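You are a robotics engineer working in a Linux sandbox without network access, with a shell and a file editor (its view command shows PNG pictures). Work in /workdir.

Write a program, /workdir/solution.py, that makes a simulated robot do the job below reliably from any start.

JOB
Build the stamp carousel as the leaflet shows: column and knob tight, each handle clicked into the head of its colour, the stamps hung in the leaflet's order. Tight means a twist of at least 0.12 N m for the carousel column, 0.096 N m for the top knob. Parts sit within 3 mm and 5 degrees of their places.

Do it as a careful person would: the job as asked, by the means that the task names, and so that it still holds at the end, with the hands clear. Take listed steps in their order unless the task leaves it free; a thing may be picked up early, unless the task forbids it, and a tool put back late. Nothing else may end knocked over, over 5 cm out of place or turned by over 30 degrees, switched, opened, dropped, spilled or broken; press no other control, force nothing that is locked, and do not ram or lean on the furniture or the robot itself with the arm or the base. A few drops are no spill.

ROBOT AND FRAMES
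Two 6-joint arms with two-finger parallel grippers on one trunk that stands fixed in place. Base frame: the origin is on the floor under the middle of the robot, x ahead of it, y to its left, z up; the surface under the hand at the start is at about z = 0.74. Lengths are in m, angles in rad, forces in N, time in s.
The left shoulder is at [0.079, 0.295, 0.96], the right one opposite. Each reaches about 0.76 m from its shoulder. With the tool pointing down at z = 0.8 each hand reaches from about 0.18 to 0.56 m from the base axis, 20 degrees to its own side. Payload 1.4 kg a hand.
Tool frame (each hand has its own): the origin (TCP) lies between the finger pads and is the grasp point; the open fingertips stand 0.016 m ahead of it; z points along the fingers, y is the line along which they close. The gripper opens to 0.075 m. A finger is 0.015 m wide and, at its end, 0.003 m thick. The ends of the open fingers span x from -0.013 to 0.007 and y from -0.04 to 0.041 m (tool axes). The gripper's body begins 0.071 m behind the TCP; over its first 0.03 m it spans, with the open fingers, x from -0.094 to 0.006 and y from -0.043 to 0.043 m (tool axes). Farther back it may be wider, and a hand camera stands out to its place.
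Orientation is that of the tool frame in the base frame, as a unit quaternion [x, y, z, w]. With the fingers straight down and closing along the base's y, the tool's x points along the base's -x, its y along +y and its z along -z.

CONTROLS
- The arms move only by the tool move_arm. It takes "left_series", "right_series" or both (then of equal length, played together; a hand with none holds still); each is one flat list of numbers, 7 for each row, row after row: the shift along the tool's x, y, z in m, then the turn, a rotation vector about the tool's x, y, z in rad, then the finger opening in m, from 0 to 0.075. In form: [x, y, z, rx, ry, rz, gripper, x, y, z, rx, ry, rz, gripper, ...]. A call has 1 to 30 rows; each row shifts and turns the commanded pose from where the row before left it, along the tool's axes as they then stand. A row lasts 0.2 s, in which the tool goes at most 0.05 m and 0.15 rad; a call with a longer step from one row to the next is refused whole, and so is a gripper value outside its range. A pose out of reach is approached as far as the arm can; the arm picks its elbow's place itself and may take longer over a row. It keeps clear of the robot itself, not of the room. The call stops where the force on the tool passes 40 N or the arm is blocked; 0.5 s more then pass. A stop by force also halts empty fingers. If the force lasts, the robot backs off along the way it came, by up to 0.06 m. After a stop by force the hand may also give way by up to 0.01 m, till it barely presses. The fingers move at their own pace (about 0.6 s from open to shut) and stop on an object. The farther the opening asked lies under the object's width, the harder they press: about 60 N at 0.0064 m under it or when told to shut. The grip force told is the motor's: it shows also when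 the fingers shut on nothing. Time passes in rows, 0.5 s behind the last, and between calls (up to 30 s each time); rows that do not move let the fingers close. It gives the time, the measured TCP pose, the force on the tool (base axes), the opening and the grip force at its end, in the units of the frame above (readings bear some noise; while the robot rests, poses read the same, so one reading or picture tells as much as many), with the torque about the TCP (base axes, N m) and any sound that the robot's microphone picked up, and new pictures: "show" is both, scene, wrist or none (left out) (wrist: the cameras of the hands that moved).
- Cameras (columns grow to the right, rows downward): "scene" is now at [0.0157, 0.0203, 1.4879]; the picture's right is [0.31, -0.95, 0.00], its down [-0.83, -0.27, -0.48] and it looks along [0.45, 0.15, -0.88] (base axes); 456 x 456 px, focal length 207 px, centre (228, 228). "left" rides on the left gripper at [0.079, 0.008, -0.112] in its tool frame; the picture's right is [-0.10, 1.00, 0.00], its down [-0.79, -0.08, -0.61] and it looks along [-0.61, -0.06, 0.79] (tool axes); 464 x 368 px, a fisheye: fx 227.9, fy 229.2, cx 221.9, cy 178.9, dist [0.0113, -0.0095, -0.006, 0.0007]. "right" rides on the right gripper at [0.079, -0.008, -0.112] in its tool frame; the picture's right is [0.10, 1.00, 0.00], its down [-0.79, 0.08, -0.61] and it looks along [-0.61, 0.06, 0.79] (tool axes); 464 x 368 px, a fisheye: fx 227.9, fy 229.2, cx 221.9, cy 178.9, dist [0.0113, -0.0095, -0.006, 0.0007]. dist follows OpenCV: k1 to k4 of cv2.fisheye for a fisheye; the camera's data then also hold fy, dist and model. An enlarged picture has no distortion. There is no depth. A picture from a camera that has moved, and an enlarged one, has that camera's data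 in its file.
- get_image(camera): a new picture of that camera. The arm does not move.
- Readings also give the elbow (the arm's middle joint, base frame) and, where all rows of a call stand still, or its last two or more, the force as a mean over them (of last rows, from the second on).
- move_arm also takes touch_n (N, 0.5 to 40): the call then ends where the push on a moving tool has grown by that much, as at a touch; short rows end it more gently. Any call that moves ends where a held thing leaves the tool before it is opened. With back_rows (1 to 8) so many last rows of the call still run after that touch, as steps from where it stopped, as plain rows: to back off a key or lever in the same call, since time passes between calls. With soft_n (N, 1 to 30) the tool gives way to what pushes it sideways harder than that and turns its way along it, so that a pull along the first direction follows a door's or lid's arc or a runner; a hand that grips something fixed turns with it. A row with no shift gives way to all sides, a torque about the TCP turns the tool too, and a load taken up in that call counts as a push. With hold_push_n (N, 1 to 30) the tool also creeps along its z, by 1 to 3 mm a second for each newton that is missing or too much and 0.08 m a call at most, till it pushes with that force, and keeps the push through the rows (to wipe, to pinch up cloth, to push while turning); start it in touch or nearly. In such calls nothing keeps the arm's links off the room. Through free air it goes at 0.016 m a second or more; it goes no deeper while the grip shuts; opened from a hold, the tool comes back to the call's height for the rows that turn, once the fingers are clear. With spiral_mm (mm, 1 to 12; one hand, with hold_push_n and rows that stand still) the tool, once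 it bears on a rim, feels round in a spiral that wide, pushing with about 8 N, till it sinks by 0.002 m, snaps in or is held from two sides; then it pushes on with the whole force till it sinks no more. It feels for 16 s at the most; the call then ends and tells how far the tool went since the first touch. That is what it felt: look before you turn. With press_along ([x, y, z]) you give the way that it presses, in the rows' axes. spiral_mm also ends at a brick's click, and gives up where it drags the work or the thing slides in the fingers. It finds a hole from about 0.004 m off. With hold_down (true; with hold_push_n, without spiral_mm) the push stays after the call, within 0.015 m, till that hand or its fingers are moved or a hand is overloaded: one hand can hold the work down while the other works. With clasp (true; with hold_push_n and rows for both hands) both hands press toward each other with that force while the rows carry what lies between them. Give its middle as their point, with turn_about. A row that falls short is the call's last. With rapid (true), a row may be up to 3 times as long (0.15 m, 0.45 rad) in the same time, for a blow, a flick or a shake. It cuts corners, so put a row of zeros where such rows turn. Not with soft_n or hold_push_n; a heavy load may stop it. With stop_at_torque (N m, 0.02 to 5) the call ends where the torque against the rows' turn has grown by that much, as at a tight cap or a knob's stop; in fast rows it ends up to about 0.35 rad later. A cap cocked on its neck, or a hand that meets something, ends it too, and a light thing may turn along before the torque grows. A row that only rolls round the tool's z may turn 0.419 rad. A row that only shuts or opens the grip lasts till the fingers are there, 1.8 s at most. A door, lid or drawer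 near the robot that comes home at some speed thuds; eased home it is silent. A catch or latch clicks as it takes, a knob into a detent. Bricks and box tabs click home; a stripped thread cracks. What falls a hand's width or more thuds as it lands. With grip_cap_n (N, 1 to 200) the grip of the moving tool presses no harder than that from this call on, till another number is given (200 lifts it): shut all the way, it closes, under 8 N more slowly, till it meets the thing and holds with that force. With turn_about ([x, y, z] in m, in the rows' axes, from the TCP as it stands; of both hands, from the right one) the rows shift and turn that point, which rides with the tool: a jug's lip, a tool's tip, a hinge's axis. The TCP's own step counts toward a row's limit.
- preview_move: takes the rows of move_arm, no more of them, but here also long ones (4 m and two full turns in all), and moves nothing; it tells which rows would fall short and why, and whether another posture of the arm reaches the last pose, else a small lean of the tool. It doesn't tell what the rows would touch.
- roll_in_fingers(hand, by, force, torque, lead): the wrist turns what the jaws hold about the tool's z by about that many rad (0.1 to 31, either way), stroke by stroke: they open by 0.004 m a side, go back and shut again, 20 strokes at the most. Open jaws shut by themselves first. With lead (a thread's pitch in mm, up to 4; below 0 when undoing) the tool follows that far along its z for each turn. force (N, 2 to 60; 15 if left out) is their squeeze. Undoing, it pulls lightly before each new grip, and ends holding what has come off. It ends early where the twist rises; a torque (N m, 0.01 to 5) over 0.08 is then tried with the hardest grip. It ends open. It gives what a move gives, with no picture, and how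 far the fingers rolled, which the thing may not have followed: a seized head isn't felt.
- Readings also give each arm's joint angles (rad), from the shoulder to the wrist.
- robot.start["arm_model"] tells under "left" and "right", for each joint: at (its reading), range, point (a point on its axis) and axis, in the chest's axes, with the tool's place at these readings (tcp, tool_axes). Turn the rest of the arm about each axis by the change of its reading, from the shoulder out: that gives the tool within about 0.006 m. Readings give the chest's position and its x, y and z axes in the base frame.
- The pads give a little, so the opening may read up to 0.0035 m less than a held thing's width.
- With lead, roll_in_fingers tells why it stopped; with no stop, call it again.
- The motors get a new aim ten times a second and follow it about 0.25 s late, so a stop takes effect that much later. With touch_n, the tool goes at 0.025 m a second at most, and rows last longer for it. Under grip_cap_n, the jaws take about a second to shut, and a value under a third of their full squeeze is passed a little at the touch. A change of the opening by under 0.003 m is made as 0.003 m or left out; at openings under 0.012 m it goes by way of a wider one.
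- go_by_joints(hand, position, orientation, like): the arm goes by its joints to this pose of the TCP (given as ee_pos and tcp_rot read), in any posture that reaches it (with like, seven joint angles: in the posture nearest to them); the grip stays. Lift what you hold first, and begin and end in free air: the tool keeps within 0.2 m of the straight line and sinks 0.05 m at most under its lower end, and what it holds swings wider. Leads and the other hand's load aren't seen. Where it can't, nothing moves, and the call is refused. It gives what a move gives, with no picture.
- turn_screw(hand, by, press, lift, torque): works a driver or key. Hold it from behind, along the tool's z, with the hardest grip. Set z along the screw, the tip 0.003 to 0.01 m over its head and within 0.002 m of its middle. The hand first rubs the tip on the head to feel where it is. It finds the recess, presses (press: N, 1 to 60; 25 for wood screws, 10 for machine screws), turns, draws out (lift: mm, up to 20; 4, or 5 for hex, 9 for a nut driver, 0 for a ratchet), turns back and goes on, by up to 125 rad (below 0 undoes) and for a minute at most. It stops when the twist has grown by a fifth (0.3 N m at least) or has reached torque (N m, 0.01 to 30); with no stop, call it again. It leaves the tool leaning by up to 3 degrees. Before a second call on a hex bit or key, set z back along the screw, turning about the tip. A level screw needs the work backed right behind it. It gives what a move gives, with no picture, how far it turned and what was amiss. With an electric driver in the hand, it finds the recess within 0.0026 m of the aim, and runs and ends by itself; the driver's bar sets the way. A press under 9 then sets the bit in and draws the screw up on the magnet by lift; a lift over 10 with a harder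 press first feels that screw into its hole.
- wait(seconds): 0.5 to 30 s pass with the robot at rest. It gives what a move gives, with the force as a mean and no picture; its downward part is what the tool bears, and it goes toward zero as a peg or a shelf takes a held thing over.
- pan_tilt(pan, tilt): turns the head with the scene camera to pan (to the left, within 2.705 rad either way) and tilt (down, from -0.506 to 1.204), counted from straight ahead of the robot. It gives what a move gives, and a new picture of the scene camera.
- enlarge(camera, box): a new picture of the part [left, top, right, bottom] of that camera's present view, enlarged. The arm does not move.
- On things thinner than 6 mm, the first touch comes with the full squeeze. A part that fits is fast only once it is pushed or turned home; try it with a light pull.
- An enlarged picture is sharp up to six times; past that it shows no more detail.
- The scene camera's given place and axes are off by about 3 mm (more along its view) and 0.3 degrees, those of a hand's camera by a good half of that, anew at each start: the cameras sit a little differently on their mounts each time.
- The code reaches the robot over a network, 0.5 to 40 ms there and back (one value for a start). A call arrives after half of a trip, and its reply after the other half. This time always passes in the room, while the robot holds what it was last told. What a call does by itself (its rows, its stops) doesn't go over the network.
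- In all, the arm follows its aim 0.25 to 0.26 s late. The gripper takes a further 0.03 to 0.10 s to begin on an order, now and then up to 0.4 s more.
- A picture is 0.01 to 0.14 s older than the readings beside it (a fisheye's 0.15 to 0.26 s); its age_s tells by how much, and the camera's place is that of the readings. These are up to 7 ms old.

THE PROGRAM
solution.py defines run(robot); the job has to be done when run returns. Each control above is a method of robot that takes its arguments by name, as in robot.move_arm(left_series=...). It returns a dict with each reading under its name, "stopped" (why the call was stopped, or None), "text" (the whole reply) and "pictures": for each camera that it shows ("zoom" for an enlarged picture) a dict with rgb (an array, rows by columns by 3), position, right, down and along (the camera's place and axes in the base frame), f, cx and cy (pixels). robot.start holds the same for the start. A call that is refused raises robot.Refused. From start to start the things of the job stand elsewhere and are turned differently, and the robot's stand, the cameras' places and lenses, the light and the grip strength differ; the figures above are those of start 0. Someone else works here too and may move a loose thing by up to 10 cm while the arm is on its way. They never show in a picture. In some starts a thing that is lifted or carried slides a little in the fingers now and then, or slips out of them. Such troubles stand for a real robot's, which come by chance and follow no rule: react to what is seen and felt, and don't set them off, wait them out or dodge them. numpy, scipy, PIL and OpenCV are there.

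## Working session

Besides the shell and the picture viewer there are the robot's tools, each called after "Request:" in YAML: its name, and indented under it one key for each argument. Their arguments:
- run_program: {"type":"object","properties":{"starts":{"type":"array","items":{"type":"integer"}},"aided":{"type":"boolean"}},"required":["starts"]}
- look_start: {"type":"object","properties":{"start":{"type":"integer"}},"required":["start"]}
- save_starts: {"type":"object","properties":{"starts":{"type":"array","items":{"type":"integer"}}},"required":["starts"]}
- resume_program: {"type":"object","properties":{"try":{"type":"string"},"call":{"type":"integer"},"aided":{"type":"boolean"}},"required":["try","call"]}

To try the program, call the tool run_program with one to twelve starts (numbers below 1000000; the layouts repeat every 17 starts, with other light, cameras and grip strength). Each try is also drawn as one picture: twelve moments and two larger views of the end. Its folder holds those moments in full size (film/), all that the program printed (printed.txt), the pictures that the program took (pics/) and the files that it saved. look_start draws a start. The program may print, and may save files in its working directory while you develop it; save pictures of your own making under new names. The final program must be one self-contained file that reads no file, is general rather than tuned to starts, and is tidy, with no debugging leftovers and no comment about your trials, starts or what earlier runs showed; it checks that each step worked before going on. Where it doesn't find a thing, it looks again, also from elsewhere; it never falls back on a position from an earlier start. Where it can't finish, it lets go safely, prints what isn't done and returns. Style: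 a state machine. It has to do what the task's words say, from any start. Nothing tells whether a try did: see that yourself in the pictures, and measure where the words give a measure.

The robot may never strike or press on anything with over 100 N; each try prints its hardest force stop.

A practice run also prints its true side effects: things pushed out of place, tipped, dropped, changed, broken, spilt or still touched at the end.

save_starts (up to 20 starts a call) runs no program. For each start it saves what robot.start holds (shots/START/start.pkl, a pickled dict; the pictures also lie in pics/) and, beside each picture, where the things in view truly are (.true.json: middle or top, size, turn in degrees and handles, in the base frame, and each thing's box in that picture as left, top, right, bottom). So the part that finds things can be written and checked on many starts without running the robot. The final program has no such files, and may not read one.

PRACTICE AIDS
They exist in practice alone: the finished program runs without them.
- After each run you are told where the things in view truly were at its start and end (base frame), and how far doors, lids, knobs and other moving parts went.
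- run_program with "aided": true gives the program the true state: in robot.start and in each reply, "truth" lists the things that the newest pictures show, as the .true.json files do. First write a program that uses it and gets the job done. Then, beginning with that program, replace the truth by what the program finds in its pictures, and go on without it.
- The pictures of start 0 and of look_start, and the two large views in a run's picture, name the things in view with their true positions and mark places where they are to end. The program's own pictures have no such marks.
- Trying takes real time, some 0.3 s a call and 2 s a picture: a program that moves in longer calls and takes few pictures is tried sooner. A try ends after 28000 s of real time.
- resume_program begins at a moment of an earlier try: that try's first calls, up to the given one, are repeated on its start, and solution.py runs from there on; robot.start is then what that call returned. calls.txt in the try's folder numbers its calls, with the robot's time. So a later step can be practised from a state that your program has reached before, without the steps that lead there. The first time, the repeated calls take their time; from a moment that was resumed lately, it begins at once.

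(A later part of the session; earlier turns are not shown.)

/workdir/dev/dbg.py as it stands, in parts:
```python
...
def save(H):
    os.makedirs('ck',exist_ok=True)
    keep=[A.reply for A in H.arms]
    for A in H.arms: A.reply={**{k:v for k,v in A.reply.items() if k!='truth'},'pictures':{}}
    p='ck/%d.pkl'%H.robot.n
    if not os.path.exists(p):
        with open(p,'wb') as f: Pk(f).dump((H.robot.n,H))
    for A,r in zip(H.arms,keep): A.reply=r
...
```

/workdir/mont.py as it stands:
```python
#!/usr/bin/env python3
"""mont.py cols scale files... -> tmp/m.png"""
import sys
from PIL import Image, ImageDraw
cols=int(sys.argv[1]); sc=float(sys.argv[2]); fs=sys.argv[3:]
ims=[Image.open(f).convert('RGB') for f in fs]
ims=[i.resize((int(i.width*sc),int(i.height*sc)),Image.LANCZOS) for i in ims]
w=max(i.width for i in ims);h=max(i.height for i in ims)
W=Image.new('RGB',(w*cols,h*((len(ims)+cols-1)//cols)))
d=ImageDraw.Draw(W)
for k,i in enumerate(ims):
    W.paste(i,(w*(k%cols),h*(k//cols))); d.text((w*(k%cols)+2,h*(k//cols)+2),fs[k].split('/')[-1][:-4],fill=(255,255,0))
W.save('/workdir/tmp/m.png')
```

```bash
cd /workdir/runs/064_start83; python3 /workdir/mont.py 3 0.7 v/0820_0.jpg v/0822_0.jpg v/0846_0.jpg v/0851_0.jpg; cp /workdir/tmp/m.png /workdir/tmp/m1.png; python3 -c "
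from PIL import Image
im=Image.open('v/0841_0.jpg');print(im.size);im.crop((250,150,850,650)).resize((1200,1000)).save('/workdir/tmp/m2.png')"; sed -n '/\[793\]/,/\[851\]/p' log.txt | cut -c1-200 | head -60
```

```text
(1160, 880)
  [793] sight foot 0.85 [-0.   0.   0.   0.2]
  [793] wheel tilt 57 stamps [ 1.6 -0.7  0. ] [ 0.3 -0.2  0. ] [ 1.4 -0.9  0. ]
  [793] confirm moved green head [-1.9  1.2  0.  -0. ]
  [793] confirm moved green handle [-1.1  1.4  0.   0. ]
== [793] PRESS ['green stamp']  robot 1468 s, real 2266 s
  [793] take green handle left grip 0 lean 40 merit -2.53 at [626.6  96.3 806.7]
  [795] locate(0) 0.93 [-0.   0.2  0.  -0.6  0.  -0.6]
  [795] sight green handle 0.84 [-0.3 -0.4  0.   0. ]
  [798] settle(2) [ 1.   0.3  0.4  0.  -3.4 -4.5]
  [801] settle(2) [ 0.6  0.3  1.9  6.5 -2.8 -6.3]
  [802] took: opening 25.2 (width 26.0)
  [803] lower 13.7 (8,) -> [ 3.4 -2.  16.3] [-17.6   8.5] from [ 0.4  1.3 15.2] [-4.7 -2.6]
  [804] lower 13.7 (14,) -> [ 3.6 -1.9 16.5] [-14.7   7.9] from [ 3.3  2.1 16.3] [-17.6   8.5]
  [805] heard: snap
  [805] STOPPED: stopped in row 5 (left hand): the arm was blocked; the commanded pose is now the measured one
== [809] LOOK ['green stamp']  robot 1499 s, real 2300 s
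  [820] sight foot 0.85 [-0.  -0.   0.   0.1]
  [820] wheel tilt 57 stamps [ 1.6 -0.7  0. ] [ 0.3 -0.2  0. ] [ 1.4 -0.9  0. ]
== [820] HANG ['green stamp']  robot 1506 s, real 2317 s
  [820] take green stamp left grip 0 lean 40 merit -0.29 at [625.8  96.1 805.2]
  [822] locate(0) 0.88 [-0.2 -0.3  0.1  0.4  0.7  1.3]
  [822] sight green stamp 0.92 [ 0.2  0.1 -0.  -0. ]
  [823] settle(0) [-0.2  0.3 -0.9 -0.5  1.2 -2.1]
  [824] settle(0) [ 0.5 -0.1 -0.4 -0.9  4.3 -0.5]
  [825] took: opening 25.2 (width 26.0)
  [826] STOPPED: stopped in row 8 (left hand): the held thing left the tool; the commanded pose is now the measured one
!! [827] Setback: the left arm stopped: stopped in row 8 (left hand): the held thing left the tool; the commanded pose is now the measured one
== [827] RECOVER ['green stamp']  robot 1523 s, real 2334 s
== [830] LOOK ['green stamp']  robot 1528 s, real 2339 s
  [841] sight foot 0.85 [-0.  0.  0.  0.]
  [841] wheel tilt 57 stamps [ 1.6 -0.7  0. ] [ 0.3 -0.2  0. ] [ 1.4 -1.   0. ]
  [841] confirm moved blue handle [-7.  -4.  -0.  72.6]
  [841] sought green stamp: None
  [843] locate(0) 0.92 [ 0.4  0.7  0.  -1.4  2.6  1.4]
  [846] sought green stamp: None
  [850] locate(0) 1.00 [-0.5  0.4  0.3  1.8  0.9  1.4]
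  [851] sought green stamp: None
```

View /workdir/tmp/m1.png

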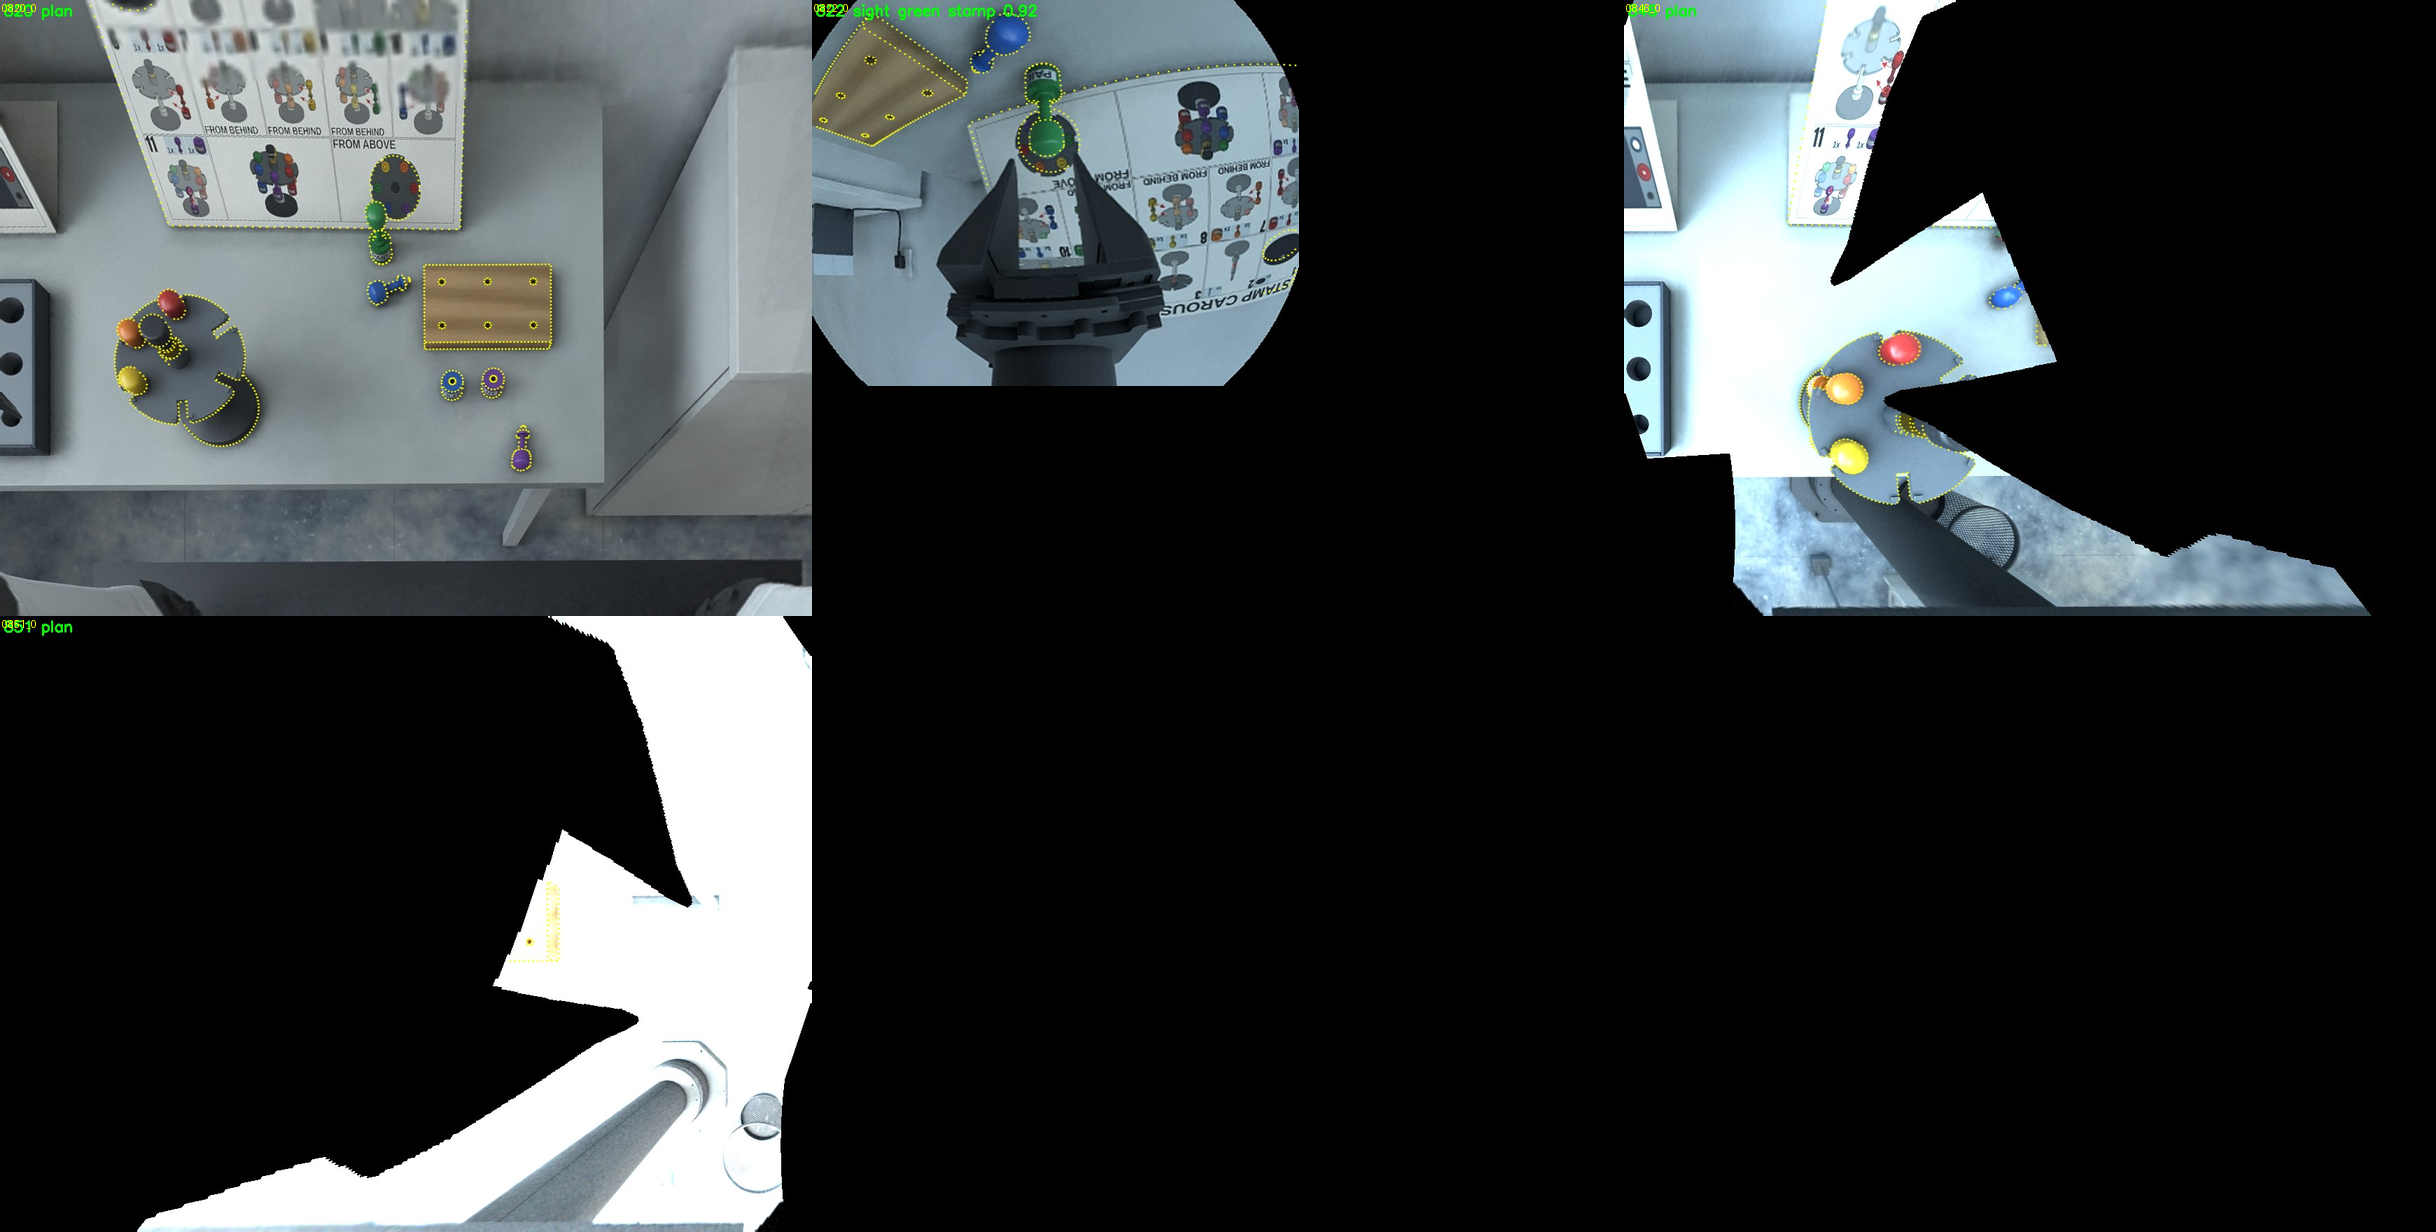

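View /workdir/tmp/m2.png

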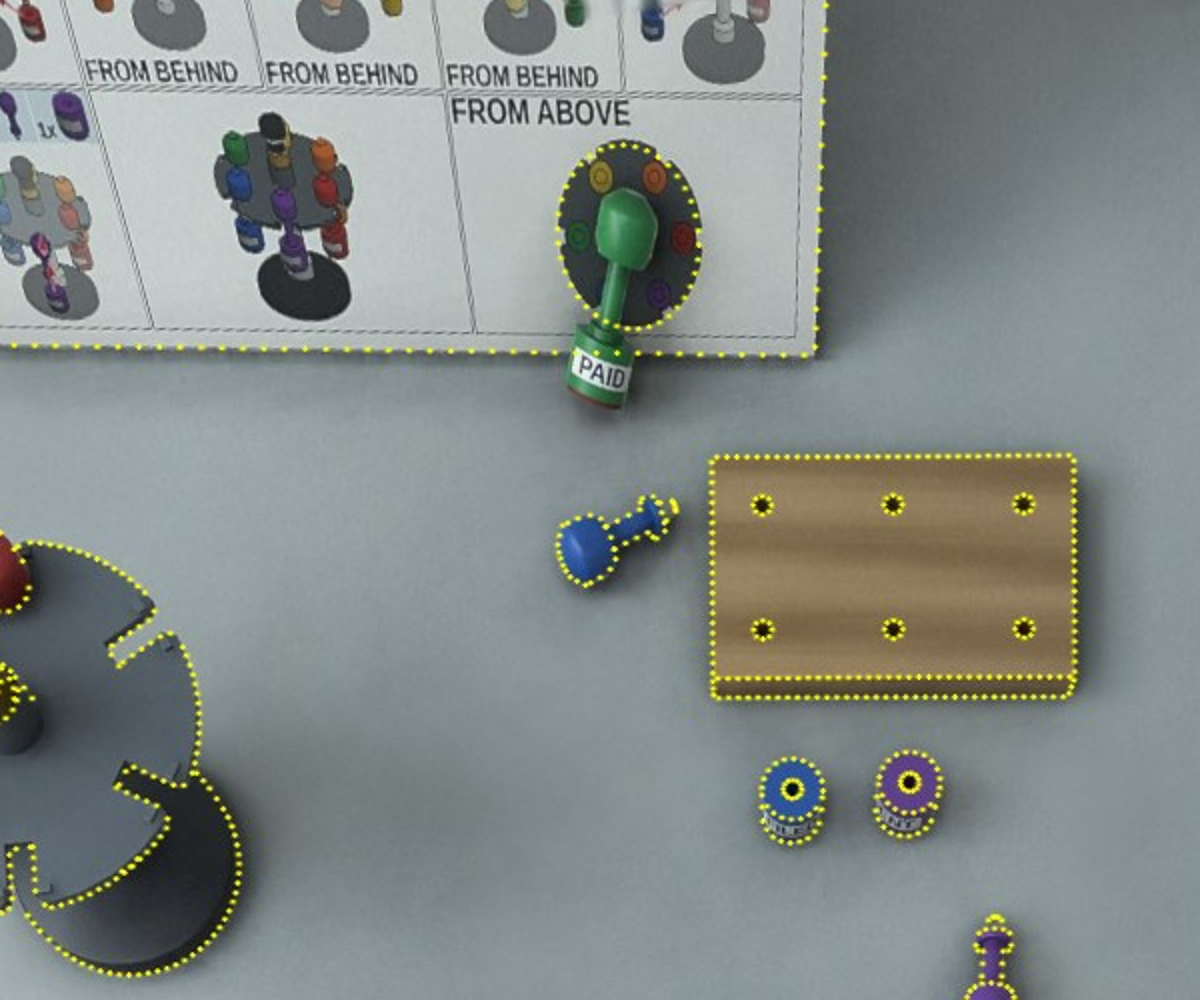

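```bash
cd /workdir/dev; cat src/20_vision.py; cat dv.py | head -30
```

```text
# ---------------------------------------------------------------- seeing

GAMMA = 1.5


class View:
    """A picture with its camera; T is the camera's pose (x right, y down, z along)."""

    CONTRAST = np.float32([[0.58, 1.1, 0.6], [0.58, -1.1, 0.6], [0.58, 0, -1.2]]) / GAMMA

    def __init__(self, picture, T=None):
        self.rgb = picture['rgb']
        axes = np.column_stack([picture['right'], picture['down'], picture['along']])
        self.told = pose(Rot.from_matrix(axes).as_matrix(), picture['position'])
        self.T = self.told if T is None else T
        self.f = np.array([picture['f'], picture.get('fy', picture['f'])])
        self.c = np.array([picture['cx'], picture['cy']]) - 0.5
        self.dist = picture['dist'] if picture.get('model') == 'fisheye' else None
        self.size = np.array(self.rgb.shape[1::-1])
        self.light = cv2.GaussianBlur((self.rgb.astype(np.float32) + 25) ** GAMMA, (0, 0), 0.8)
        self.blind = np.zeros(self.rgb.shape[:2], bool)

    def project(self, P):
        d = (np.asarray(P) - self.T[:3, 3]) @ self.T[:3, :3]
        if self.dist is None:
            return self.c + self.f * d[..., :2] / np.maximum(d[..., 2:], 1e-4)
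        r = np.linalg.norm(d[..., :2], axis=-1, keepdims=True) + 1e-12
        t = np.arctan2(r, d[..., 2:])
        return self.c + self.f * d[..., :2] / r * t * np.polyval([*self.dist[::-1], 1], np.minimum(t, 1.5) ** 2)

    def ray(self, uv):
        m = (np.asarray(uv, float) - self.c) / self.f
        if self.dist is None:
            d = np.concatenate([m, np.ones_like(m[..., :1])], -1)
        else:
            t = r = np.linalg.norm(m, axis=-1, keepdims=True) + 1e-12
            for _ in range(5):
                t = r / np.polyval([*self.dist[::-1], 1], t * t)
            d = np.concatenate([m / r * np.sin(t), np.cos(t)], -1)
        return d / np.linalg.norm(d, axis=-1, keepdims=True) @ self.T[:3, :3].T

    def at_height(self, uv, z):
        d = self.ray(uv)
        return self.T[:3, 3] + d * ((z - self.T[2, 3]) / d[..., 2:])

    def shows(self, uv, border=2):
        ok = np.all((uv >= border) & (uv < self.size - 1 - border), axis=-1)
        ij = np.clip(np.nan_to_num(uv), 0, self.size - 1).round().astype(int)
        return ok & ~self.blind[ij[..., 1], ij[..., 0]]

    def cover(self, blocks, T):
        """The pixels that convex blocks cover, as a window of the picture and a mask in it."""
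        if self.dist is not None:
            blocks = [np.concatenate([(b[:, None] * t + b * (1 - t)).reshape(-1, 3) for t in (0.5, 0.25)])
                      if len(b) == 8 else b for b in blocks]
        corners = [np.clip(self.project(carry(T, block)), -3000, 3000) for block in blocks]
        low = np.clip(np.vstack(corners).min(0) - 8, 0, self.size - 1).astype(int)
        high = np.clip(np.vstack(corners).max(0) + 9, low + 1, self.size).astype(int)
        mask = np.zeros((high - low)[::-1], np.uint8)
        for uv in corners:
            cv2.fillConvexPoly(mask, cv2.convexHull((16 * (uv - low)).astype(np.int32)), 1, shift=4)
        return np.s_[low[1]:high[1], low[0]:high[0]], mask

    def mask(self, blocks, T, rim=2):
        window, mask = self.cover(blocks, T)
        self.blind[window] |= grown(mask, rim)

    def mask_hand(self, tool, opening):
        self.mask(hand_blocks(opening), tool, int(1.5 + 0.008 * self.f[0]))
        if self.dist is not None:
            self.blind[int(self.c[1] + 0.45 * self.f[1]):] = True

    def sample(self, uv):
        uv = uv.astype(np.float32)
        return cv2.remap(self.light, uv[..., 0], uv[..., 1], cv2.INTER_LINEAR, borderMode=cv2.BORDER_REPLICATE)

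    @cached_property
    def slopes(self):
        """For twelve directions, how much of an edge runs across each, and how much the light rises along it."""
        tones = np.log(self.light) @ self.CONTRAST
        gx, gy = cv2.Sobel(tones, -1, 1, 0) / 8, cv2.Sobel(tones, -1, 0, 1) / 8
        xx, xy, yy = (gx * gx).sum(2), (gx * gy).sum(2), (gy * gy).sum(2)
        angle, size = 0.5 * np.arctan2(2 * xy, xx - yy), np.sqrt(xx + yy)
        size = np.maximum(size - cv2.GaussianBlur(size, (0, 0), 1.5), 0)
        size = size / (size + 0.006) * ~self.blind
        maps = np.empty((12, 2, *size.shape), np.float32)
        for layers, way in zip(maps, np.arange(12, dtype=np.float32) * np.pi / 12):
            edge = size * np.cos(2 * (angle - way)).clip(-0.5, 1) ** 3
            rise = edge.clip(0) * np.sign(gx[..., 0] * np.cos(way) + gy[..., 0] * np.sin(way))
            layers[:] = [cv2.GaussianBlur(layer, (0, 0), 1.1) for layer in (edge, rise)]
        return maps

    def matches(self, uv, normal, low, high):
        """How well edge points match at every second shift from low to high."""
        total = np.zeros(((high - low) // 2 + 1)[::-1], np.float32)
        for corner, way in zip(uv.round().astype(int) + low, ways(normal) % 12):
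            skip = np.maximum(0, (1 - corner) // 2)
            u, v = corner + 2 * skip
            target = total[skip[1]:, skip[0]:]
            edge = self.slopes[way, 0, v:v + 2 * target.shape[0]:2, u:u + 2 * target.shape[1]:2]
            target[:edge.shape[0], :edge.shape[1]] += edge
        return total / max(len(uv), 1)

    def match(self, shape, T, shifts, others=()):
        """How well the shape's edges match at each shift in space.

        The shiny column is known best by its steps and by the shade along its sides."""
        P, uv, normal = contour(self, shape, T, others, 3.0)
        u, v = np.clip(self.project(P + shifts[:, None]).round().astype(int), 0, self.size - 1).transpose(2, 0, 1)
        way = ways(normal)
        edge = self.slopes[way % 12, 0, v, u]
        if shape is not COLUMN:
            return edge.sum(1) / max(len(P), 20)
        step = np.abs(normal @ unit(np.subtract(*self.project(carry(T, [0.1 * UP, 0 * UP]))))) > 0.5
        side = edge + np.where(way < 12, -0.35, 0.35) * self.slopes[way % 12, 1, v, u]
        return (2 * edge[:, step].sum(1) / max(step.sum(), 20) + side[:, ~step].sum(1) / max((~step).sum(), 20)) / 3

    def agreement(self, shape, T, others=()):
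        """The share of the shape's edge points at which the picture has an edge that runs the same way."""
        _, uv, normal = contour(self, shape, T, others, 3.0)
        if not len(uv):
            return 0.0
        offset, strength = find_edges(self, uv, normal, 2)
        at, aside = uv + offset[:, None] * normal, np.c_[normal[:, 1], -normal[:, 0]]
        cross = norm(np.diff(np.log(self.sample(np.stack([at - aside, at + aside], 1))), axis=1) @ self.CONTRAST)[:, 0] / 2
        good = np.clip((strength - 2 * cross) / 0.012, 0, 1) * np.exp(-0.5 * (offset / 1.2) ** 2)
        return good.sum() / max(len(uv), 12)


def ways(normal):
    return np.round(np.arctan2(normal[:, 1], normal[:, 0]) / np.pi * 12).astype(int) % 24


def grown(mask, by):
    return cv2.dilate(mask.astype(np.uint8), cv2.getStructuringElement(cv2.MORPH_ELLIPSE, (2 * by + 1,) * 2)) > 0


def peaks(values, apart, count):
    """The pixels of the highest values that lie apart, with these values."""
    values, found = values.copy(), []
    for _ in range(count):
        _, best, _, at = cv2.minMaxLoc(values)
        found.append((np.array(at), best))
        cv2.circle(values, at, apart, -1, -1)
    return found


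def contour(view, shape, T, others=(), spacing=4.0, whole=False):
    """The shape's visible edge points in space, their pixels and their normals in the picture."""
    eye = carry(inv(T), view.T[:3, 3])
    P, D = shape.edges(eye, spacing * norm(eye) / view.f[0])
    P, D = carry(T, P), D @ T[:3, :3].T
    keep = view.shows(view.project(P)) | whole
    for other, To in others:
        if To is not T and keep.any():
            back = inv(To)
            keep[keep] = ~other.hides(carry(back, P[keep]), carry(back, view.T[:3, 3]), 0.0005)
    P, uv = P[keep], view.project(P[keep])
    along = unit(view.project(P + 1e-4 * D[keep]) - uv)
    return P, uv, np.c_[along[:, 1], -along[:, 0]]


def contours(view, items, others=(), spacing=4.0):
    found = [contour(view, shape, T, [*others, *items], spacing) for shape, T in items]
    return [np.concatenate(x) for x in zip(*found)]


def search(views, shape, T, reach, turns=(0,), others=(), step=0.0012):
    """The best match of the shape's edges among level shifts and turns of T, and its pose."""
    span = np.arange(-int(reach / step), int(reach / step) + 1) * step
    shifts = np.stack(np.meshgrid(span, span, [0]), -1).reshape(-1, 3)
    found = []
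    for turn in turns if np.sin(slant(T)) > 0.1 or type(shape) is not Round else (0,):
        tried = turned(T, UP * turn, carry(T, shape.bulb))
        match = np.mean([view.match(shape, tried, shifts, others) for view in views], 0)
        found.append((match.max(), shifted(tried, shifts[match.argmax()])))
    return max(found, key=lambda entry: entry[0])


def find_edges(view, uv, normal, reach):
    """How far along its normal each point lies from the best edge, and that edge's strength."""
    s = np.arange(-reach - 2, reach + 2.01, 0.5)
    line = uv[:, None] + s[None, :, None] * normal[:, None]
    aside = np.c_[normal[:, 1], -normal[:, 0]][:, None]
    light = sum(view.sample(line + k * aside) for k in (-1.2, 0, 1.2))
    tones = light / light.mean(1, keepdims=True) @ view.CONTRAST
    slope = np.linalg.norm(tones[:, 4:] - tones[:, :-4], axis=2) / 2
    s = s[2:-2]
    slope *= view.shows(line[:, 2:-2], 1)
    mid = slope[:, 1:-1]
    peak = (mid >= slope[:, :-2]) & (mid > slope[:, 2:])
    merit = peak * np.sqrt(mid) * np.exp(-0.5 * (s[1:-1] / (0.8 * reach)) ** 2)
    k, rows = merit.argmax(1) + 1, np.arange(len(uv))
    a, b, c = slope[rows, k - 1], slope[rows, k], slope[rows, k + 1]
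    return s[k] + 0.25 * np.clip((c - a) / np.maximum(2 * b - a - c, 1e-9), -1, 1), b * (merit.max(1) > 0)


def edge_rows(view, P, uv, normal, about, reach):
    """Weighted least-squares rows that tie a twist of the points to the edges found."""
    offset, strength = find_edges(view, uv, normal, reach)
    g = np.stack([np.einsum('ij,ij->i', view.project(P + 1e-5 * e) - uv, normal) / 1e-5 for e in np.eye(3)], 1)
    return np.c_[g, np.cross(P - about, g)], offset, np.clip((strength - 0.008) / 0.04, 0, 1)


def solve_robust(J, offset, weight, info, pull, scale):
    x = np.zeros(J.shape[1])
    for k in range(5):
        w = weight / (1 + ((offset - J @ x) / (scale * (2.5, 1.5, 1, 1, 1)[k])) ** 2) ** 2 / (3 * scale) ** 2
        H = J.T @ (w[:, None] * J)
        x = np.linalg.solve(H + info, J.T @ (w * offset) + info @ pull)
    return x, H


def fit(views, items, about, sigma, others=(), reaches=(8, 5, 3, 2), frame=np.eye(3), M=np.eye(4)):
    """The rigid motion, with spread sigma about a point, that lays the items' edges on the pictures', sought from M on.

    Also gives the share of edge points that were found, and how firmly they fix the motion."""
    B = np.kron(np.eye(2), frame)
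    info = B @ np.diag(1 / np.square(sigma)) @ B.T
    support, H = 0.0, np.zeros((6, 6))
    for reach in reaches:
        centre = carry(M, about)
        seen = [(view, contours(view, [(shape, M @ T) for shape, T in items], others)) for view in views]
        rows = [edge_rows(view, *edges, centre, reach) for view, edges in seen if len(edges[0])]
        if not rows:
            return M, 0.0, H
        J, offset, weight = (np.concatenate(x) for x in zip(*rows))
        x, H = solve_robust(J, offset, weight, info, -np.r_[centre - about, rotvec(M[:3, :3])], max(0.6, reach / 4))
        M = moved(M, x, centre)
        support = np.sum((weight > 0.15) & (np.abs(offset - J @ x) < 1.2)) / max(len(J), 12)
    return M, support, H


def locate(view, items, others, reach):
    """How well and how firmly the things in a picture fix its camera's pose, and that pose.

    The given pose may be off by reach pixels; by a few only if that is 0."""
    def turn_to(roll):
        view.T = given @ pose(rot(UP * roll))
        _, uv, normal = contours(view, items, others)
        near = np.array([reach, reach])
        spot, match = peaks(view.matches(uv, normal, -near, near), 1, 1)[0]
        if not len(uv):
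            return 0.0, given
        return match, turned(view.T, swing(view.ray(uv.mean(0) + 2 * spot - near), view.ray(uv.mean(0))), view.T[:3, 3])

    given, found = view.T, []
    starts = best_first([turn_to(roll) for roll in np.linspace(-0.003, 0.003, 1 + reach // 10 * 2) * reach])[:3] if reach else [(1, given)]
    view.T, sigma = given, np.repeat([0.002, 0.008], 3) * (1 + reach / 7)
    for _, start in starts:
        M, support, H = fit([view], items, given[:3, 3], sigma, others, (12, 10, 8, 5, 3, 2, 2) if reach > 12 else (6, 4, 3, 2, 2),
                            M=given @ inv(start))
        found.append((support, 9 * H, inv(M) @ given))
    return best_first(found)[0]
"""debug drawing"""
from lib import *
def draw(view,items,gain=None,scale=1,col=(255,255,0),im=None):
    if im is None:
        gain=gain or 150/np.percentile(view.rgb,70)
        im=np.clip(view.rgb*gain,0,255).astype(np.uint8)
        if scale!=1: im=cv2.resize(im,None,fx=scale,fy=scale,interpolation=cv2.INTER_CUBIC)
    if items:
        P,uv,n=contours(view,items)
        for p in uv: cv2.circle(im,tuple((((p+.5)*scale-.5)*16).astype(int)),12,col,-1,16,4)
    return im
def allparts():
    ps=[Part('leaflet',LEAFLET,'paper'),Part('block',BLOCK,'wood'),Part('foot',FOOT,'black'),Part('wheel',WHEEL,'grey')]
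    ps+=[Part(c+' head',HEAD,c) for c in ORDER]+[Part(c+' handle',HANDLE,c) for c in ORDER]
    return ps+[Part('collar',COLLAR,'brass'),Part('knob',KNOB,'black'),Part('column',COLUMN,'steel')]
```

```bash
cd /workdir/dev; cat src/30_arm.py; cat src/10_geometry.py
```

```text
# ---------------------------------------------------------------- one arm

class Setback(Exception):
    """A step did not go as meant; the job looks round and takes it up again."""


STIFFNESS = np.array([80, 80, 80, 12, 10, 10])


class Calibration:
    """How the true arm differs from its readings, learnt from sightings by the hand camera.

    A joint has an offset, sags under the arm's weight, gives under its motor's pull (the aim less the reading),
    and has play."""

    BASE, MOUNT, OFFSET, SAG, GIVE, PLAY = (slice(6 * k, 6 * k + 6) for k in range(6))
    USUAL = np.r_[np.zeros(18), 0, 0, 0, 3, 2, 0, -250, -90, -40, -150, -180, -150, 1.5, 0, 0, 1.5, 1.2, 1] / 1000
    SPREAD = np.r_[20, 20, 20, 25, 25, 25, 1.5, 1.5, 1.5, 3, 3, 3, 30, 40, 40, 60, 60, 60,
                   0.1, 1.5, 2, 5, 5, 3, 70, 40, 30, 60, 60, 60, 0.5, 0.1, 0.1, 1.5, 1.5, 1.5] / 1000

    def __init__(self, side):
        self.side, self.sightings = side, []
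        self.use(self.USUAL.copy())

    def use(self, x):
        self.x = x
        self.base = moved(np.eye(4), x[self.BASE], SHOULDER[self.side])
        self.mount = camera_mount(self.side) @ moved(np.eye(4), x[self.MOUNT], np.zeros(3))

    def causes(self, q, pull):
        load = gravity_load(self.side, q)
        return np.array([np.ones(6), load, pull, np.tanh((load / STIFFNESS - pull) / [0.0015, 1, 1, 0.005, 0.005, 0.005])])

    def error(self, causes):
        return (self.x[12:].reshape(4, 6) * causes).sum(0)

    def learn(self, q, pull, camera, info):
        floor = np.diag(np.repeat([0.0004, 0.0015], 3) ** 2)
        info = np.linalg.inv(np.linalg.inv(info + np.eye(6)) + floor)
        self.sightings = self.sightings[:10] + self.sightings[10:][-30:] + [(q, self.causes(q, pull), camera, info)]
        for _ in range(4 if len(self.sightings) < 10 else 1):
            H = np.diag(self.SPREAD ** -2.0)
            b = H @ (self.USUAL - self.x)
            for q, causes, camera, info in self.sightings:
                a = q + self.error(causes)
                own = chain(self.side, a)[0] @ self.mount
                T = self.base @ own
                Jq = np.kron(np.eye(2), self.base[:3, :3]) @ jacobian(self.side, a, own[:3, 3])
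                Jb = np.eye(6)
                Jb[:3, 3:] = np.cross(np.eye(3), T[:3, 3] - SHOULDER[self.side]).T
                J = np.hstack([Jb, np.kron(np.eye(2), T[:3, :3]), *(Jq * cause for cause in causes)])
                miss = np.r_[camera[:3, 3] - T[:3, 3], rotvec(camera[:3, :3] @ T[:3, :3].T)]
                W = info / (1 + miss @ info @ miss / 30)
                H, b = H + J.T @ W @ J, b + J.T @ W @ miss
            self.use(self.x + np.linalg.solve(H, b))


class Arm:
    """Moves one arm in true joint angles (a), making up for its friction and its calibration."""

    LEAST_STEP = np.array([1.0, 7.0, 4.0, 3.0, 3.0, 2.0]) / 1000
    EARLY = np.array([0, 0, 0, 0.4, 0.5, 0.5])
    RESTING = np.array([0.5, 0, 0, 0, 0.3, 0.3])

    # How far a motor's aim must lead its reading, plainly and for each N m of load, and how far that load makes it droop.
    FRICTION, LOAD_FRICTION, DROOP = np.array([(9.5, 7.2, 4.2, 10.1, 11.5, 11.4), (0, 1.9, 1.8, 6, 13, 0), (0, 0.4, 0.5, 1, 6.6, 0)]) / 1000

    def __init__(self, robot, side):
        self.robot, self.side, self.cal = robot, side, Calibration(side)
        self.trim = np.zeros((2, 6))
        self.take_readings(robot.start)
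        self.grip, self.weight, self.clicked = min(self.opening, 0.075), 0.0, False
        self.reset_aim()

    def take_readings(self, reply):
        self.q, self.opening, self.reply = read_joints(self.side, reply), reply[self.side + '_opening'], reply

    @property
    def a(self):
        return self.q + self.cal.error(self.cal.causes(self.q, self.aim - self.q))

    @property
    def T(self):
        return self.pose_at(self.a)

    @property
    def camera(self):
        return self.T @ self.cal.mount

    def pose_at(self, a):
        return self.cal.base @ chain(self.side, a)[0]

    def room_to_move(self, a):
        """How far each joint is from its ends. The straighter the elbow, the farther the wrist may be from where it is read."""
        q = a - self.cal.x[Calibration.OFFSET]
        room = np.minimum(np.minimum(q, a) - LOWEST, HIGHEST - np.maximum(q, a))
        room[..., 3] -= 0.04 / np.maximum(a[..., 2] - FORE_BEND, 0.2)
        return room

    def joints_for(self, T, spare=0.035):
        a = inverse_chain(self.side, inv(self.cal.base) @ T)
        return np.where(np.all(self.room_to_move(a) > spare, -1)[..., None], a, np.nan)

    def send(self, aims, grip, **options):
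        """Command the motors through these angles. Long steps are split, and no rounding of a row is left to add up."""
        rows = []
        for aim in aims:
            aim = np.clip(aim, LOWEST - [0, 0, 0.08, 0, 0, 0] + 0.004, HIGHEST - 0.004)
            for count in range(1, 40):
                T = chain(self.side, np.linspace(self.aim, aim, count + 1))[0]
                steps = inv(T[:-1]) @ T[1:]
                if norm(steps[:, :3, 3]).max() < 0.048 and norm(rotvec(steps[:, :3, :3])).max() < 0.145:
                    break
            for goal in T[1:]:
                step = inv(self.told) @ goal
                rows.append(np.r_[step[:3, 3], rotvec(step[:3, :3]), grip].round(4))
                self.told = self.told @ pose(rot(rows[-1][3:6]), rows[-1][:3])
            self.aim = aim
        self.grip = grip
        for first in range(0, len(rows), 30):
            self.take_readings(self.robot.move_arm(**{self.side + '_series': np.ravel(rows[first:first + 30]).tolist()}, **options))
            self.clicked |= any(word in str(self.reply.get('heard')) for word in ('snap', 'click'))
            reason = self.reply['stopped'] or 'out of reach' in self.reply['text'] and 'a pose is out of reach'
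            if reason:
                self.reset_aim()
                raise Setback('the %s arm stopped: %s' % (self.side, reason))

    def reset_aim(self):
        """Set the commanded pose to where the arm is, which also clears the drift that many relative rows add up to."""
        T = chain(self.side, self.q)[0]
        position, orientation = T[:3, 3].round(4), Rot.from_matrix(T[:3, :3]).as_quat().round(4)
        self.aim, self.told = self.q, pose(Rot.from_quat(orientation).as_matrix(), position)
        with suppress(self.robot.Refused):
            self.take_readings(self.robot.go_by_joints(hand=self.side, position=position.tolist(), orientation=orientation.tolist()))

    def aim_for(self, a, force, way):
        """The aims that bring the joints to these true angles, each moving its way, while the tool gives a force."""
        torque, load = jacobian(self.side, a)[:3].T @ (force + self.weight * UP), gravity_load(self.side, a)
        pull = torque / STIFFNESS
        lead = way * (self.FRICTION + self.LOAD_FRICTION * np.abs(load - torque)) - self.DROOP * load
        lead += (self.trim * [1 + way, 1 - way]).mean(0)
        return a + pull + lead - self.cal.error(self.cal.causes(a - self.cal.x[Calibration.OFFSET], pull))

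    def follow(self, path, grip=None, force=(0, 0, 0), dwell=2, **options):
        """Lead each motor past its friction along true joint angles. Gives what each fell short by, and its last run."""
        aims, way, now, run = [], self.RESTING, self.a, np.zeros(6)
        for a in path:
            step = np.where(np.abs(a - now) > 0.0007, a - now, 0)
            way = np.where(step, np.sign(step), way)
            now, run = now + step, np.where(step * run < 0, 0, run) + step
            aims.append(self.aim_for(now, force, way))
        aims = list(aims + self.EARLY * np.diff([*path, path[-1]], axis=0))
        aims += [aims[-1]] * dwell + [self.aim_for(now, force, self.RESTING)]
        self.send(aims, self.grip if grip is None else grip, **options)
        return now - self.a, run

    def move(self, path, grip=None, least=0.008, gain=0.1, **options):
        """Follow a path through free air, and learn the friction from what it falls short by."""
        short, run = self.follow(path, grip, **options)
        if np.abs(short).max() > 0.09 or norm(jacobian(self.side, self.a)[:3] @ short) > 0.02:
            self.reset_aim()
            raise Setback('the %s arm did not get to where it was sent' % self.side)
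        self.trim = np.clip(self.trim + gain * np.clip(short, -0.008, 0.008) * [run > least, run < -least], -0.02, 0.02)

    def line(self, T, about=(0, 0, 0), step=0.006, partly=False):
        """Joint angles on a straight way to the tool pose T, or on as much of it as is in reach."""
        path = self.joints_for(slide(self.T, T, about, step), 0.0)
        reached = ~np.isnan(path).any(1)
        if not (partly or reached.all()):
            raise Setback('a straight move is out of reach of the %s arm' % self.side)
        return path[reached] if reached.any() else self.a[None]

    def settle(self, T, about):
        """Bring a point of the tool over its place in T by small steps of as few joints as will do."""
        scale, trim = np.array([1, 1, 0.35, 0.04, 0.04, 0.02]), self.trim
        for within in np.linspace(0.0007, 0.0021, 7):
            now = self.T
            miss = scale * np.r_[carry(T, about) - carry(now, about), rotvec(T[:3, :3] @ now[:3, :3].T)]
            if norm(miss[:3]) < within and norm(miss[3:]) < 1.4 * within:
                break
            a = self.a
            J = scale[:, None] * (np.kron(np.eye(2), self.cal.base[:3, :3]) @
                                  jacobian(self.side, a, carry(chain(self.side, a)[0], about)))
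            steps = []
            for used in (np.arange(1, 64)[:, None] >> np.arange(6)) & 1:
                step = np.linalg.lstsq(J * used, miss, rcond=None)[0] * used
                doubt = used * (0.001 + np.maximum(self.LEAST_STEP - np.abs(step), 0))
                steps.append((np.sum((J @ step - miss) ** 2) + np.sum((J * doubt) ** 2), step))
            self.move([a + min(steps, key=lambda entry: entry[0])[1]], least=0.001, gain=0.4)
        self.trim = trim

    def take_aim(self, tip, goal, within=0.0004):
        """Set the arm so that the shoulder alone would lower a point of the tool to the goal. Gives the angles there.

        Short steps stick, so a joint that is off backs away and takes a run-up."""
        extra = np.zeros(6)
        for left in range(8, -1, -1):
            a = self.a
            point = carry(chain(self.side, a)[0], tip)
            J = self.cal.base[:3, :3] @ jacobian(self.side, a, point)[:3]
            levers = np.cross(unit(J[:, 0]), unit(J[:, 1])) @ J
            used = [0, 1, 3 if abs(levers[3]) > 0.5 * abs(levers[2]) else 2]
            step = np.zeros(6)
            step[used] = np.linalg.solve(J[:, used], goal - carry(self.cal.base, point))
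            if np.abs(step).max() > 0.08:
                raise Setback('the %s arm is not where it should be' % self.side)
            levers[:2] = norm(J[:, 0]), 0
            off = np.abs(step * levers) > within * (1 + (left < 4) / 2)
            if not left or not off.any():
                return a + step * (np.arange(6) == 1)
            run_up = 0.004 * off * np.where(J[2] > 0.02, 1, -1)
            self.follow([a + (step + extra) * off + k * run_up for k in (3, 3, 2, 1, 0)], dwell=1)
            extra += 0.5 * off * np.clip(a + step - self.a, -0.008, 0.008)

    def paced(self, corners, step=0.035, turn=0.12):
        """Joint angles for each row through the corners, easing in and out."""
        corners = np.array([self.a, *corners])
        fine = np.concatenate([corners[:1]] + [np.linspace(a, b, 9)[1:] for a, b in zip(corners, corners[1:])])
        T = chain(self.side, fine)[0]
        steps = inv(T[:-1]) @ T[1:]
        time = np.r_[0, np.cumsum(np.maximum(norm(steps[:, :3, 3]) / step, norm(rotvec(steps[:, :3, :3])) / turn) + 1e-9)]
        t = np.linspace(0, 1, int(time[-1] * 1.2) + 3)[1:]
        t = time[-1] * (t - 0.8 * np.sin(2 * np.pi * t) / (2 * np.pi) * np.abs(1 - 2 * t))
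        return np.stack([np.interp(t, time, fine[:, j]) for j in range(6)], 1)

    def picture(self):
        """A picture from the hand. It is older than the readings, so it counts only once these have stood still."""
        for _ in range(5):
            before = self.q
            self.send([self.aim], self.grip, show='wrist')
            if np.abs(self.q - before).max() < 0.003:
                break
        return self.reply['pictures'][self.side]

    def set_grip(self, opening, **options):
        self.send([self.aim] * 2, opening, **options)
from collections import Counter
from contextlib import contextmanager, suppress
from enum import Enum
from functools import cache, cached_property

import cv2
import numpy as np
from scipy.spatial.transform import Rotation as Rot

TABLE = 0.74
UP = np.array([0.0, 0.0, 1.0])


# ---------------------------------------------------------------- geometry

def norm(v):
    return np.linalg.norm(v, axis=-1)


def unit(v):
    v = np.asarray(v, float)
    return v / np.maximum(norm(v), 1e-12)[..., None]


def flat(v):
    return np.asarray(v, float) * [1, 1, 0]


def bearing(angle):
    return np.stack([np.cos(angle), np.sin(angle), 0 * np.asarray(angle, float)], -1)


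def rot(v):
    return Rot.from_rotvec(v).as_matrix()


def rotvec(R):
    return Rot.from_matrix(R).as_rotvec()


def pose(R=np.eye(3), p=(0, 0, 0)):
    R, p = np.asarray(R), np.asarray(p)
    T = np.zeros(np.broadcast_shapes(R.shape[:-2], p.shape[:-1]) + (4, 4))
    T[..., :3, :3], T[..., :3, 3], T[..., 3, 3] = R, p, 1
    return T


def inv(T):
    R = np.swapaxes(T[..., :3, :3], -1, -2)
    return pose(R, -(R @ T[..., :3, 3:])[..., 0])


def carry(T, P):
    return np.asarray(P) @ T[:3, :3].T + T[:3, 3]


def shifted(T, by):
    return pose(p=by) @ T


def moved(T, twist, about):
    """T after a shift (twist[:3]) and a turn (twist[3:]) about a point."""
    R = rot(twist[3:])
    return pose(R, about + twist[:3] - R @ about) @ T


def turned(T, turn, about):
    return moved(T, np.r_[0, 0, 0, turn], about)


def swing(a, b):
    """The least turn that takes direction a to direction b."""
    axis = np.cross(a, b)
    return unit(axis) * np.arctan2(norm(axis), a @ b)


def best_first(entries):
    return sorted([entry for entry in entries if entry[0] > -np.inf], key=lambda entry: -entry[0])


def beside(P, a, b):
    """How far points are from the stretch between a and b, seen from above."""
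    P, way = flat(P - a), flat(b - a)
    return norm(P - np.clip(P @ way / max(way @ way, 1e-9), 0, 1)[..., None] * way)


def slant(T):
    return np.arccos(np.clip(T[2, 2], -1, 1))


def slide(A, B, about=(0, 0, 0), step=0.01):
    """Poses from A to B, with a point (in their own frame) on a straight line."""
    turn = rotvec(B[:3, :3] @ A[:3, :3].T)
    p, q = carry(A, about), carry(B, about)
    count = int(max(norm(q - p) / step, norm(turn) / (8 * step))) + 1
    return np.array([moved(A, np.r_[q - p, turn] * t, p) for t in np.arange(1, count + 1) / count])


# ---------------------------------------------------------------- kinematics

SHOULDER = {'left': np.array([0.06, 0.3, 0.96]), 'right': np.array([0.06, -0.3, 0.96])}
UPPER, FORE, FORE_BEND = 0.264, np.hypot(0.245, 0.06), np.arctan2(0.06, 0.245)
WRIST, HAND = 0.074, np.array([0.044, 0.0, 0.1663])
LOWEST = np.array([-2.5, -1.536, 0.42, -1.536, -1.536, -2.059])
HIGHEST = np.array([2.5, 2.059, 3.054, 1.536, 1.536, 2.059])


def chain(side, a):
    """Tool pose, and a point and the axis of each joint, for joint angles of shape (..., 6)."""
    a = np.asarray(a, float)
    out, across = bearing(a[..., 0]), bearing(a[..., 0] + np.pi / 2)
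    a2, a3, a4, a5, a6 = (a[..., j, None] for j in range(1, 6))

    def ray(angle):
        return np.sin(angle) * out + np.cos(angle) * UP

    shoulder = SHOULDER[side] + 0.02 * out
    elbow = shoulder + UPPER * ray(a2)
    wrist = elbow + FORE * ray(a2 + a3 - FORE_BEND)
    u, k = ray(a2 + a3 + a4), ray(a2 + a3 + a4 - np.pi / 2)
    centre = wrist + WRIST * u
    z = np.cos(a5) * u + np.sin(a5) * across
    x = -np.cos(a6) * k - np.sin(a6) * (np.cos(a5) * across - np.sin(a5) * u)
    R = np.stack([x, np.cross(z, x), z], -1)
    points = np.stack([SHOULDER[side] + 0 * out, shoulder, elbow, wrist, centre, centre], -2)
    return pose(R, centre + R @ HAND), points, np.stack([UP + 0 * out, across, across, across, k, -z], -2)


def jacobian(side, a, point=None):
    T, points, axes = chain(side, a)
    return np.vstack([np.cross(axes, (T[:3, 3] if point is None else point) - points).T, axes.T])


def inverse_chain(side, T):
    """Elbow-up joint angles for tool poses of shape (..., 4, 4); NaN where out of reach."""
    x, z = T[..., :3, 0], T[..., :3, 2]
    d = T[..., :3, 3] - T[..., :3, :3] @ HAND - SHOULDER[side]
    a1 = np.arctan2(d[..., 1], d[..., 0])
    out, across = bearing(a1), bearing(a1 + np.pi / 2)
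    a5 = np.arcsin(np.clip((z * across).sum(-1), -1, 1))
    pitch = np.arctan2((z * out).sum(-1), z[..., 2]) % (2 * np.pi)
    s, c = np.sin(pitch), np.cos(pitch)
    r, h = (d * out).sum(-1) - 0.02 - WRIST * s, d[..., 2] - WRIST * c
    cosine = (r * r + h * h - UPPER ** 2 - FORE ** 2) / (2 * UPPER * FORE)
    bend = np.arccos(np.where(np.abs(cosine) <= 1, cosine, np.nan))
    a2 = np.arctan2(r, h) - np.arctan2(FORE * np.sin(bend), UPPER + FORE * cosine)
    xo, xa, xu = (x * out).sum(-1), (x * across).sum(-1), x[..., 2]
    a6 = np.arctan2(np.sin(a5) * (s * xo + c * xu) - np.cos(a5) * xa, c * xo - s * xu)
    return np.stack([a1, a2, bend + FORE_BEND, pitch - a2 - bend - FORE_BEND, a5, a6], -1)


def gravity_load(side, a):
    """Rough torque of the arm's own weight at each joint."""
    T, p, axes = chain(side, a)
    centres = np.array([(p[1] + p[2]) / 2, (p[2] + p[3]) / 2, (p[3] + p[4]) / 2, p[4], carry(T, [-0.04, 0, -0.08])])
    beyond = np.array([1.3, 1.0, 0.45, 0.35, 0.7]) * 9.81 * (np.arange(1, 6) >= np.arange(6)[:, None])
    return (np.cross(beyond @ centres - beyond.sum(1)[:, None] * p, -UP) * axes).sum(1)


def read_joints(side, reply):
    """Motor angles, sharpened by the finer readings of the tool and the elbow."""
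    s, q = (1 if side == 'right' else -1), reply[side + '_joint angles']
    q = np.array([s * q[0], q[1], q[3], q[4], s * (np.pi / 2 - q[5]), -s * q[6]])
    T, points, axes = chain(side, q)
    J, elbow = jacobian(side, q), np.zeros((3, 6))
    elbow[:, :2] = np.cross(axes[:2], points[2] - points[:2]).T
    turn = rotvec(Rot.from_quat(reply[side + '_tcp_rot']).as_matrix() @ T[:3, :3].T)
    A = np.vstack([7 * J[:3], J[3:], 7 * elbow, np.eye(6)])
    b = np.r_[7 * (reply[side + '_ee_pos'] - T[:3, 3]), turn, 7 * (reply[side + '_elbow'] - points[2]), np.zeros(6)]
    return q + np.linalg.lstsq(A, b, rcond=None)[0]


def camera_mount(side):
    s = 1 if side == 'left' else -1
    right, along = unit([-0.0975 * s, 0.9952, 0]), np.array([-0.6094, -0.0597 * s, 0.7906])
    along = unit(along - right * (right @ along))
    return pose(np.column_stack([right, np.cross(along, right), along]), [0.079, 0.0077 * s, -0.1127])


def tool_axes(heading, lean=0.0):
    """Tool pointing down, its camera on the side away from the heading, its tip leaning to the heading."""
    heading, lean = np.broadcast_arrays(np.asarray(heading, float), np.asarray(lean, float))
    y = bearing(heading + np.pi / 2)
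    z = np.sin(lean)[..., None] * bearing(heading) - np.cos(lean)[..., None] * UP
    return np.stack([np.cross(y, z), y, z], -1)


# Slices through a finger: z, x of its front and back edge, y of its inner and outer face.
FINGER = np.array([(16, 4, -6, 0, 2.5), (5, 5, -12, 0, 4.5), (-10, 5, -21, 0, 8), (-33, 6, -49, 1, 19),
                   (-50, 6, -84, 2, 27), (-62, 6, -97, 2, 29)]) / 1000


def hand_blocks(opening):
    """The hand as convex blocks of corner points, in the tool frame."""
    blocks = [np.array([(x, y, z) for x in (0.006, -0.097) for y in (-0.055, 0.055) for z in (-0.06, -0.085)])]
    for s in (1, -1):
        rings = [[(x, s * (opening / 2 + y), z) for x in (x0, x1) for y in (y0, y1)] for z, x0, x1, y0, y1 in FINGER]
        blocks += [np.array(a + b) for a, b in zip(rings, rings[1:])]
    return blocks
```

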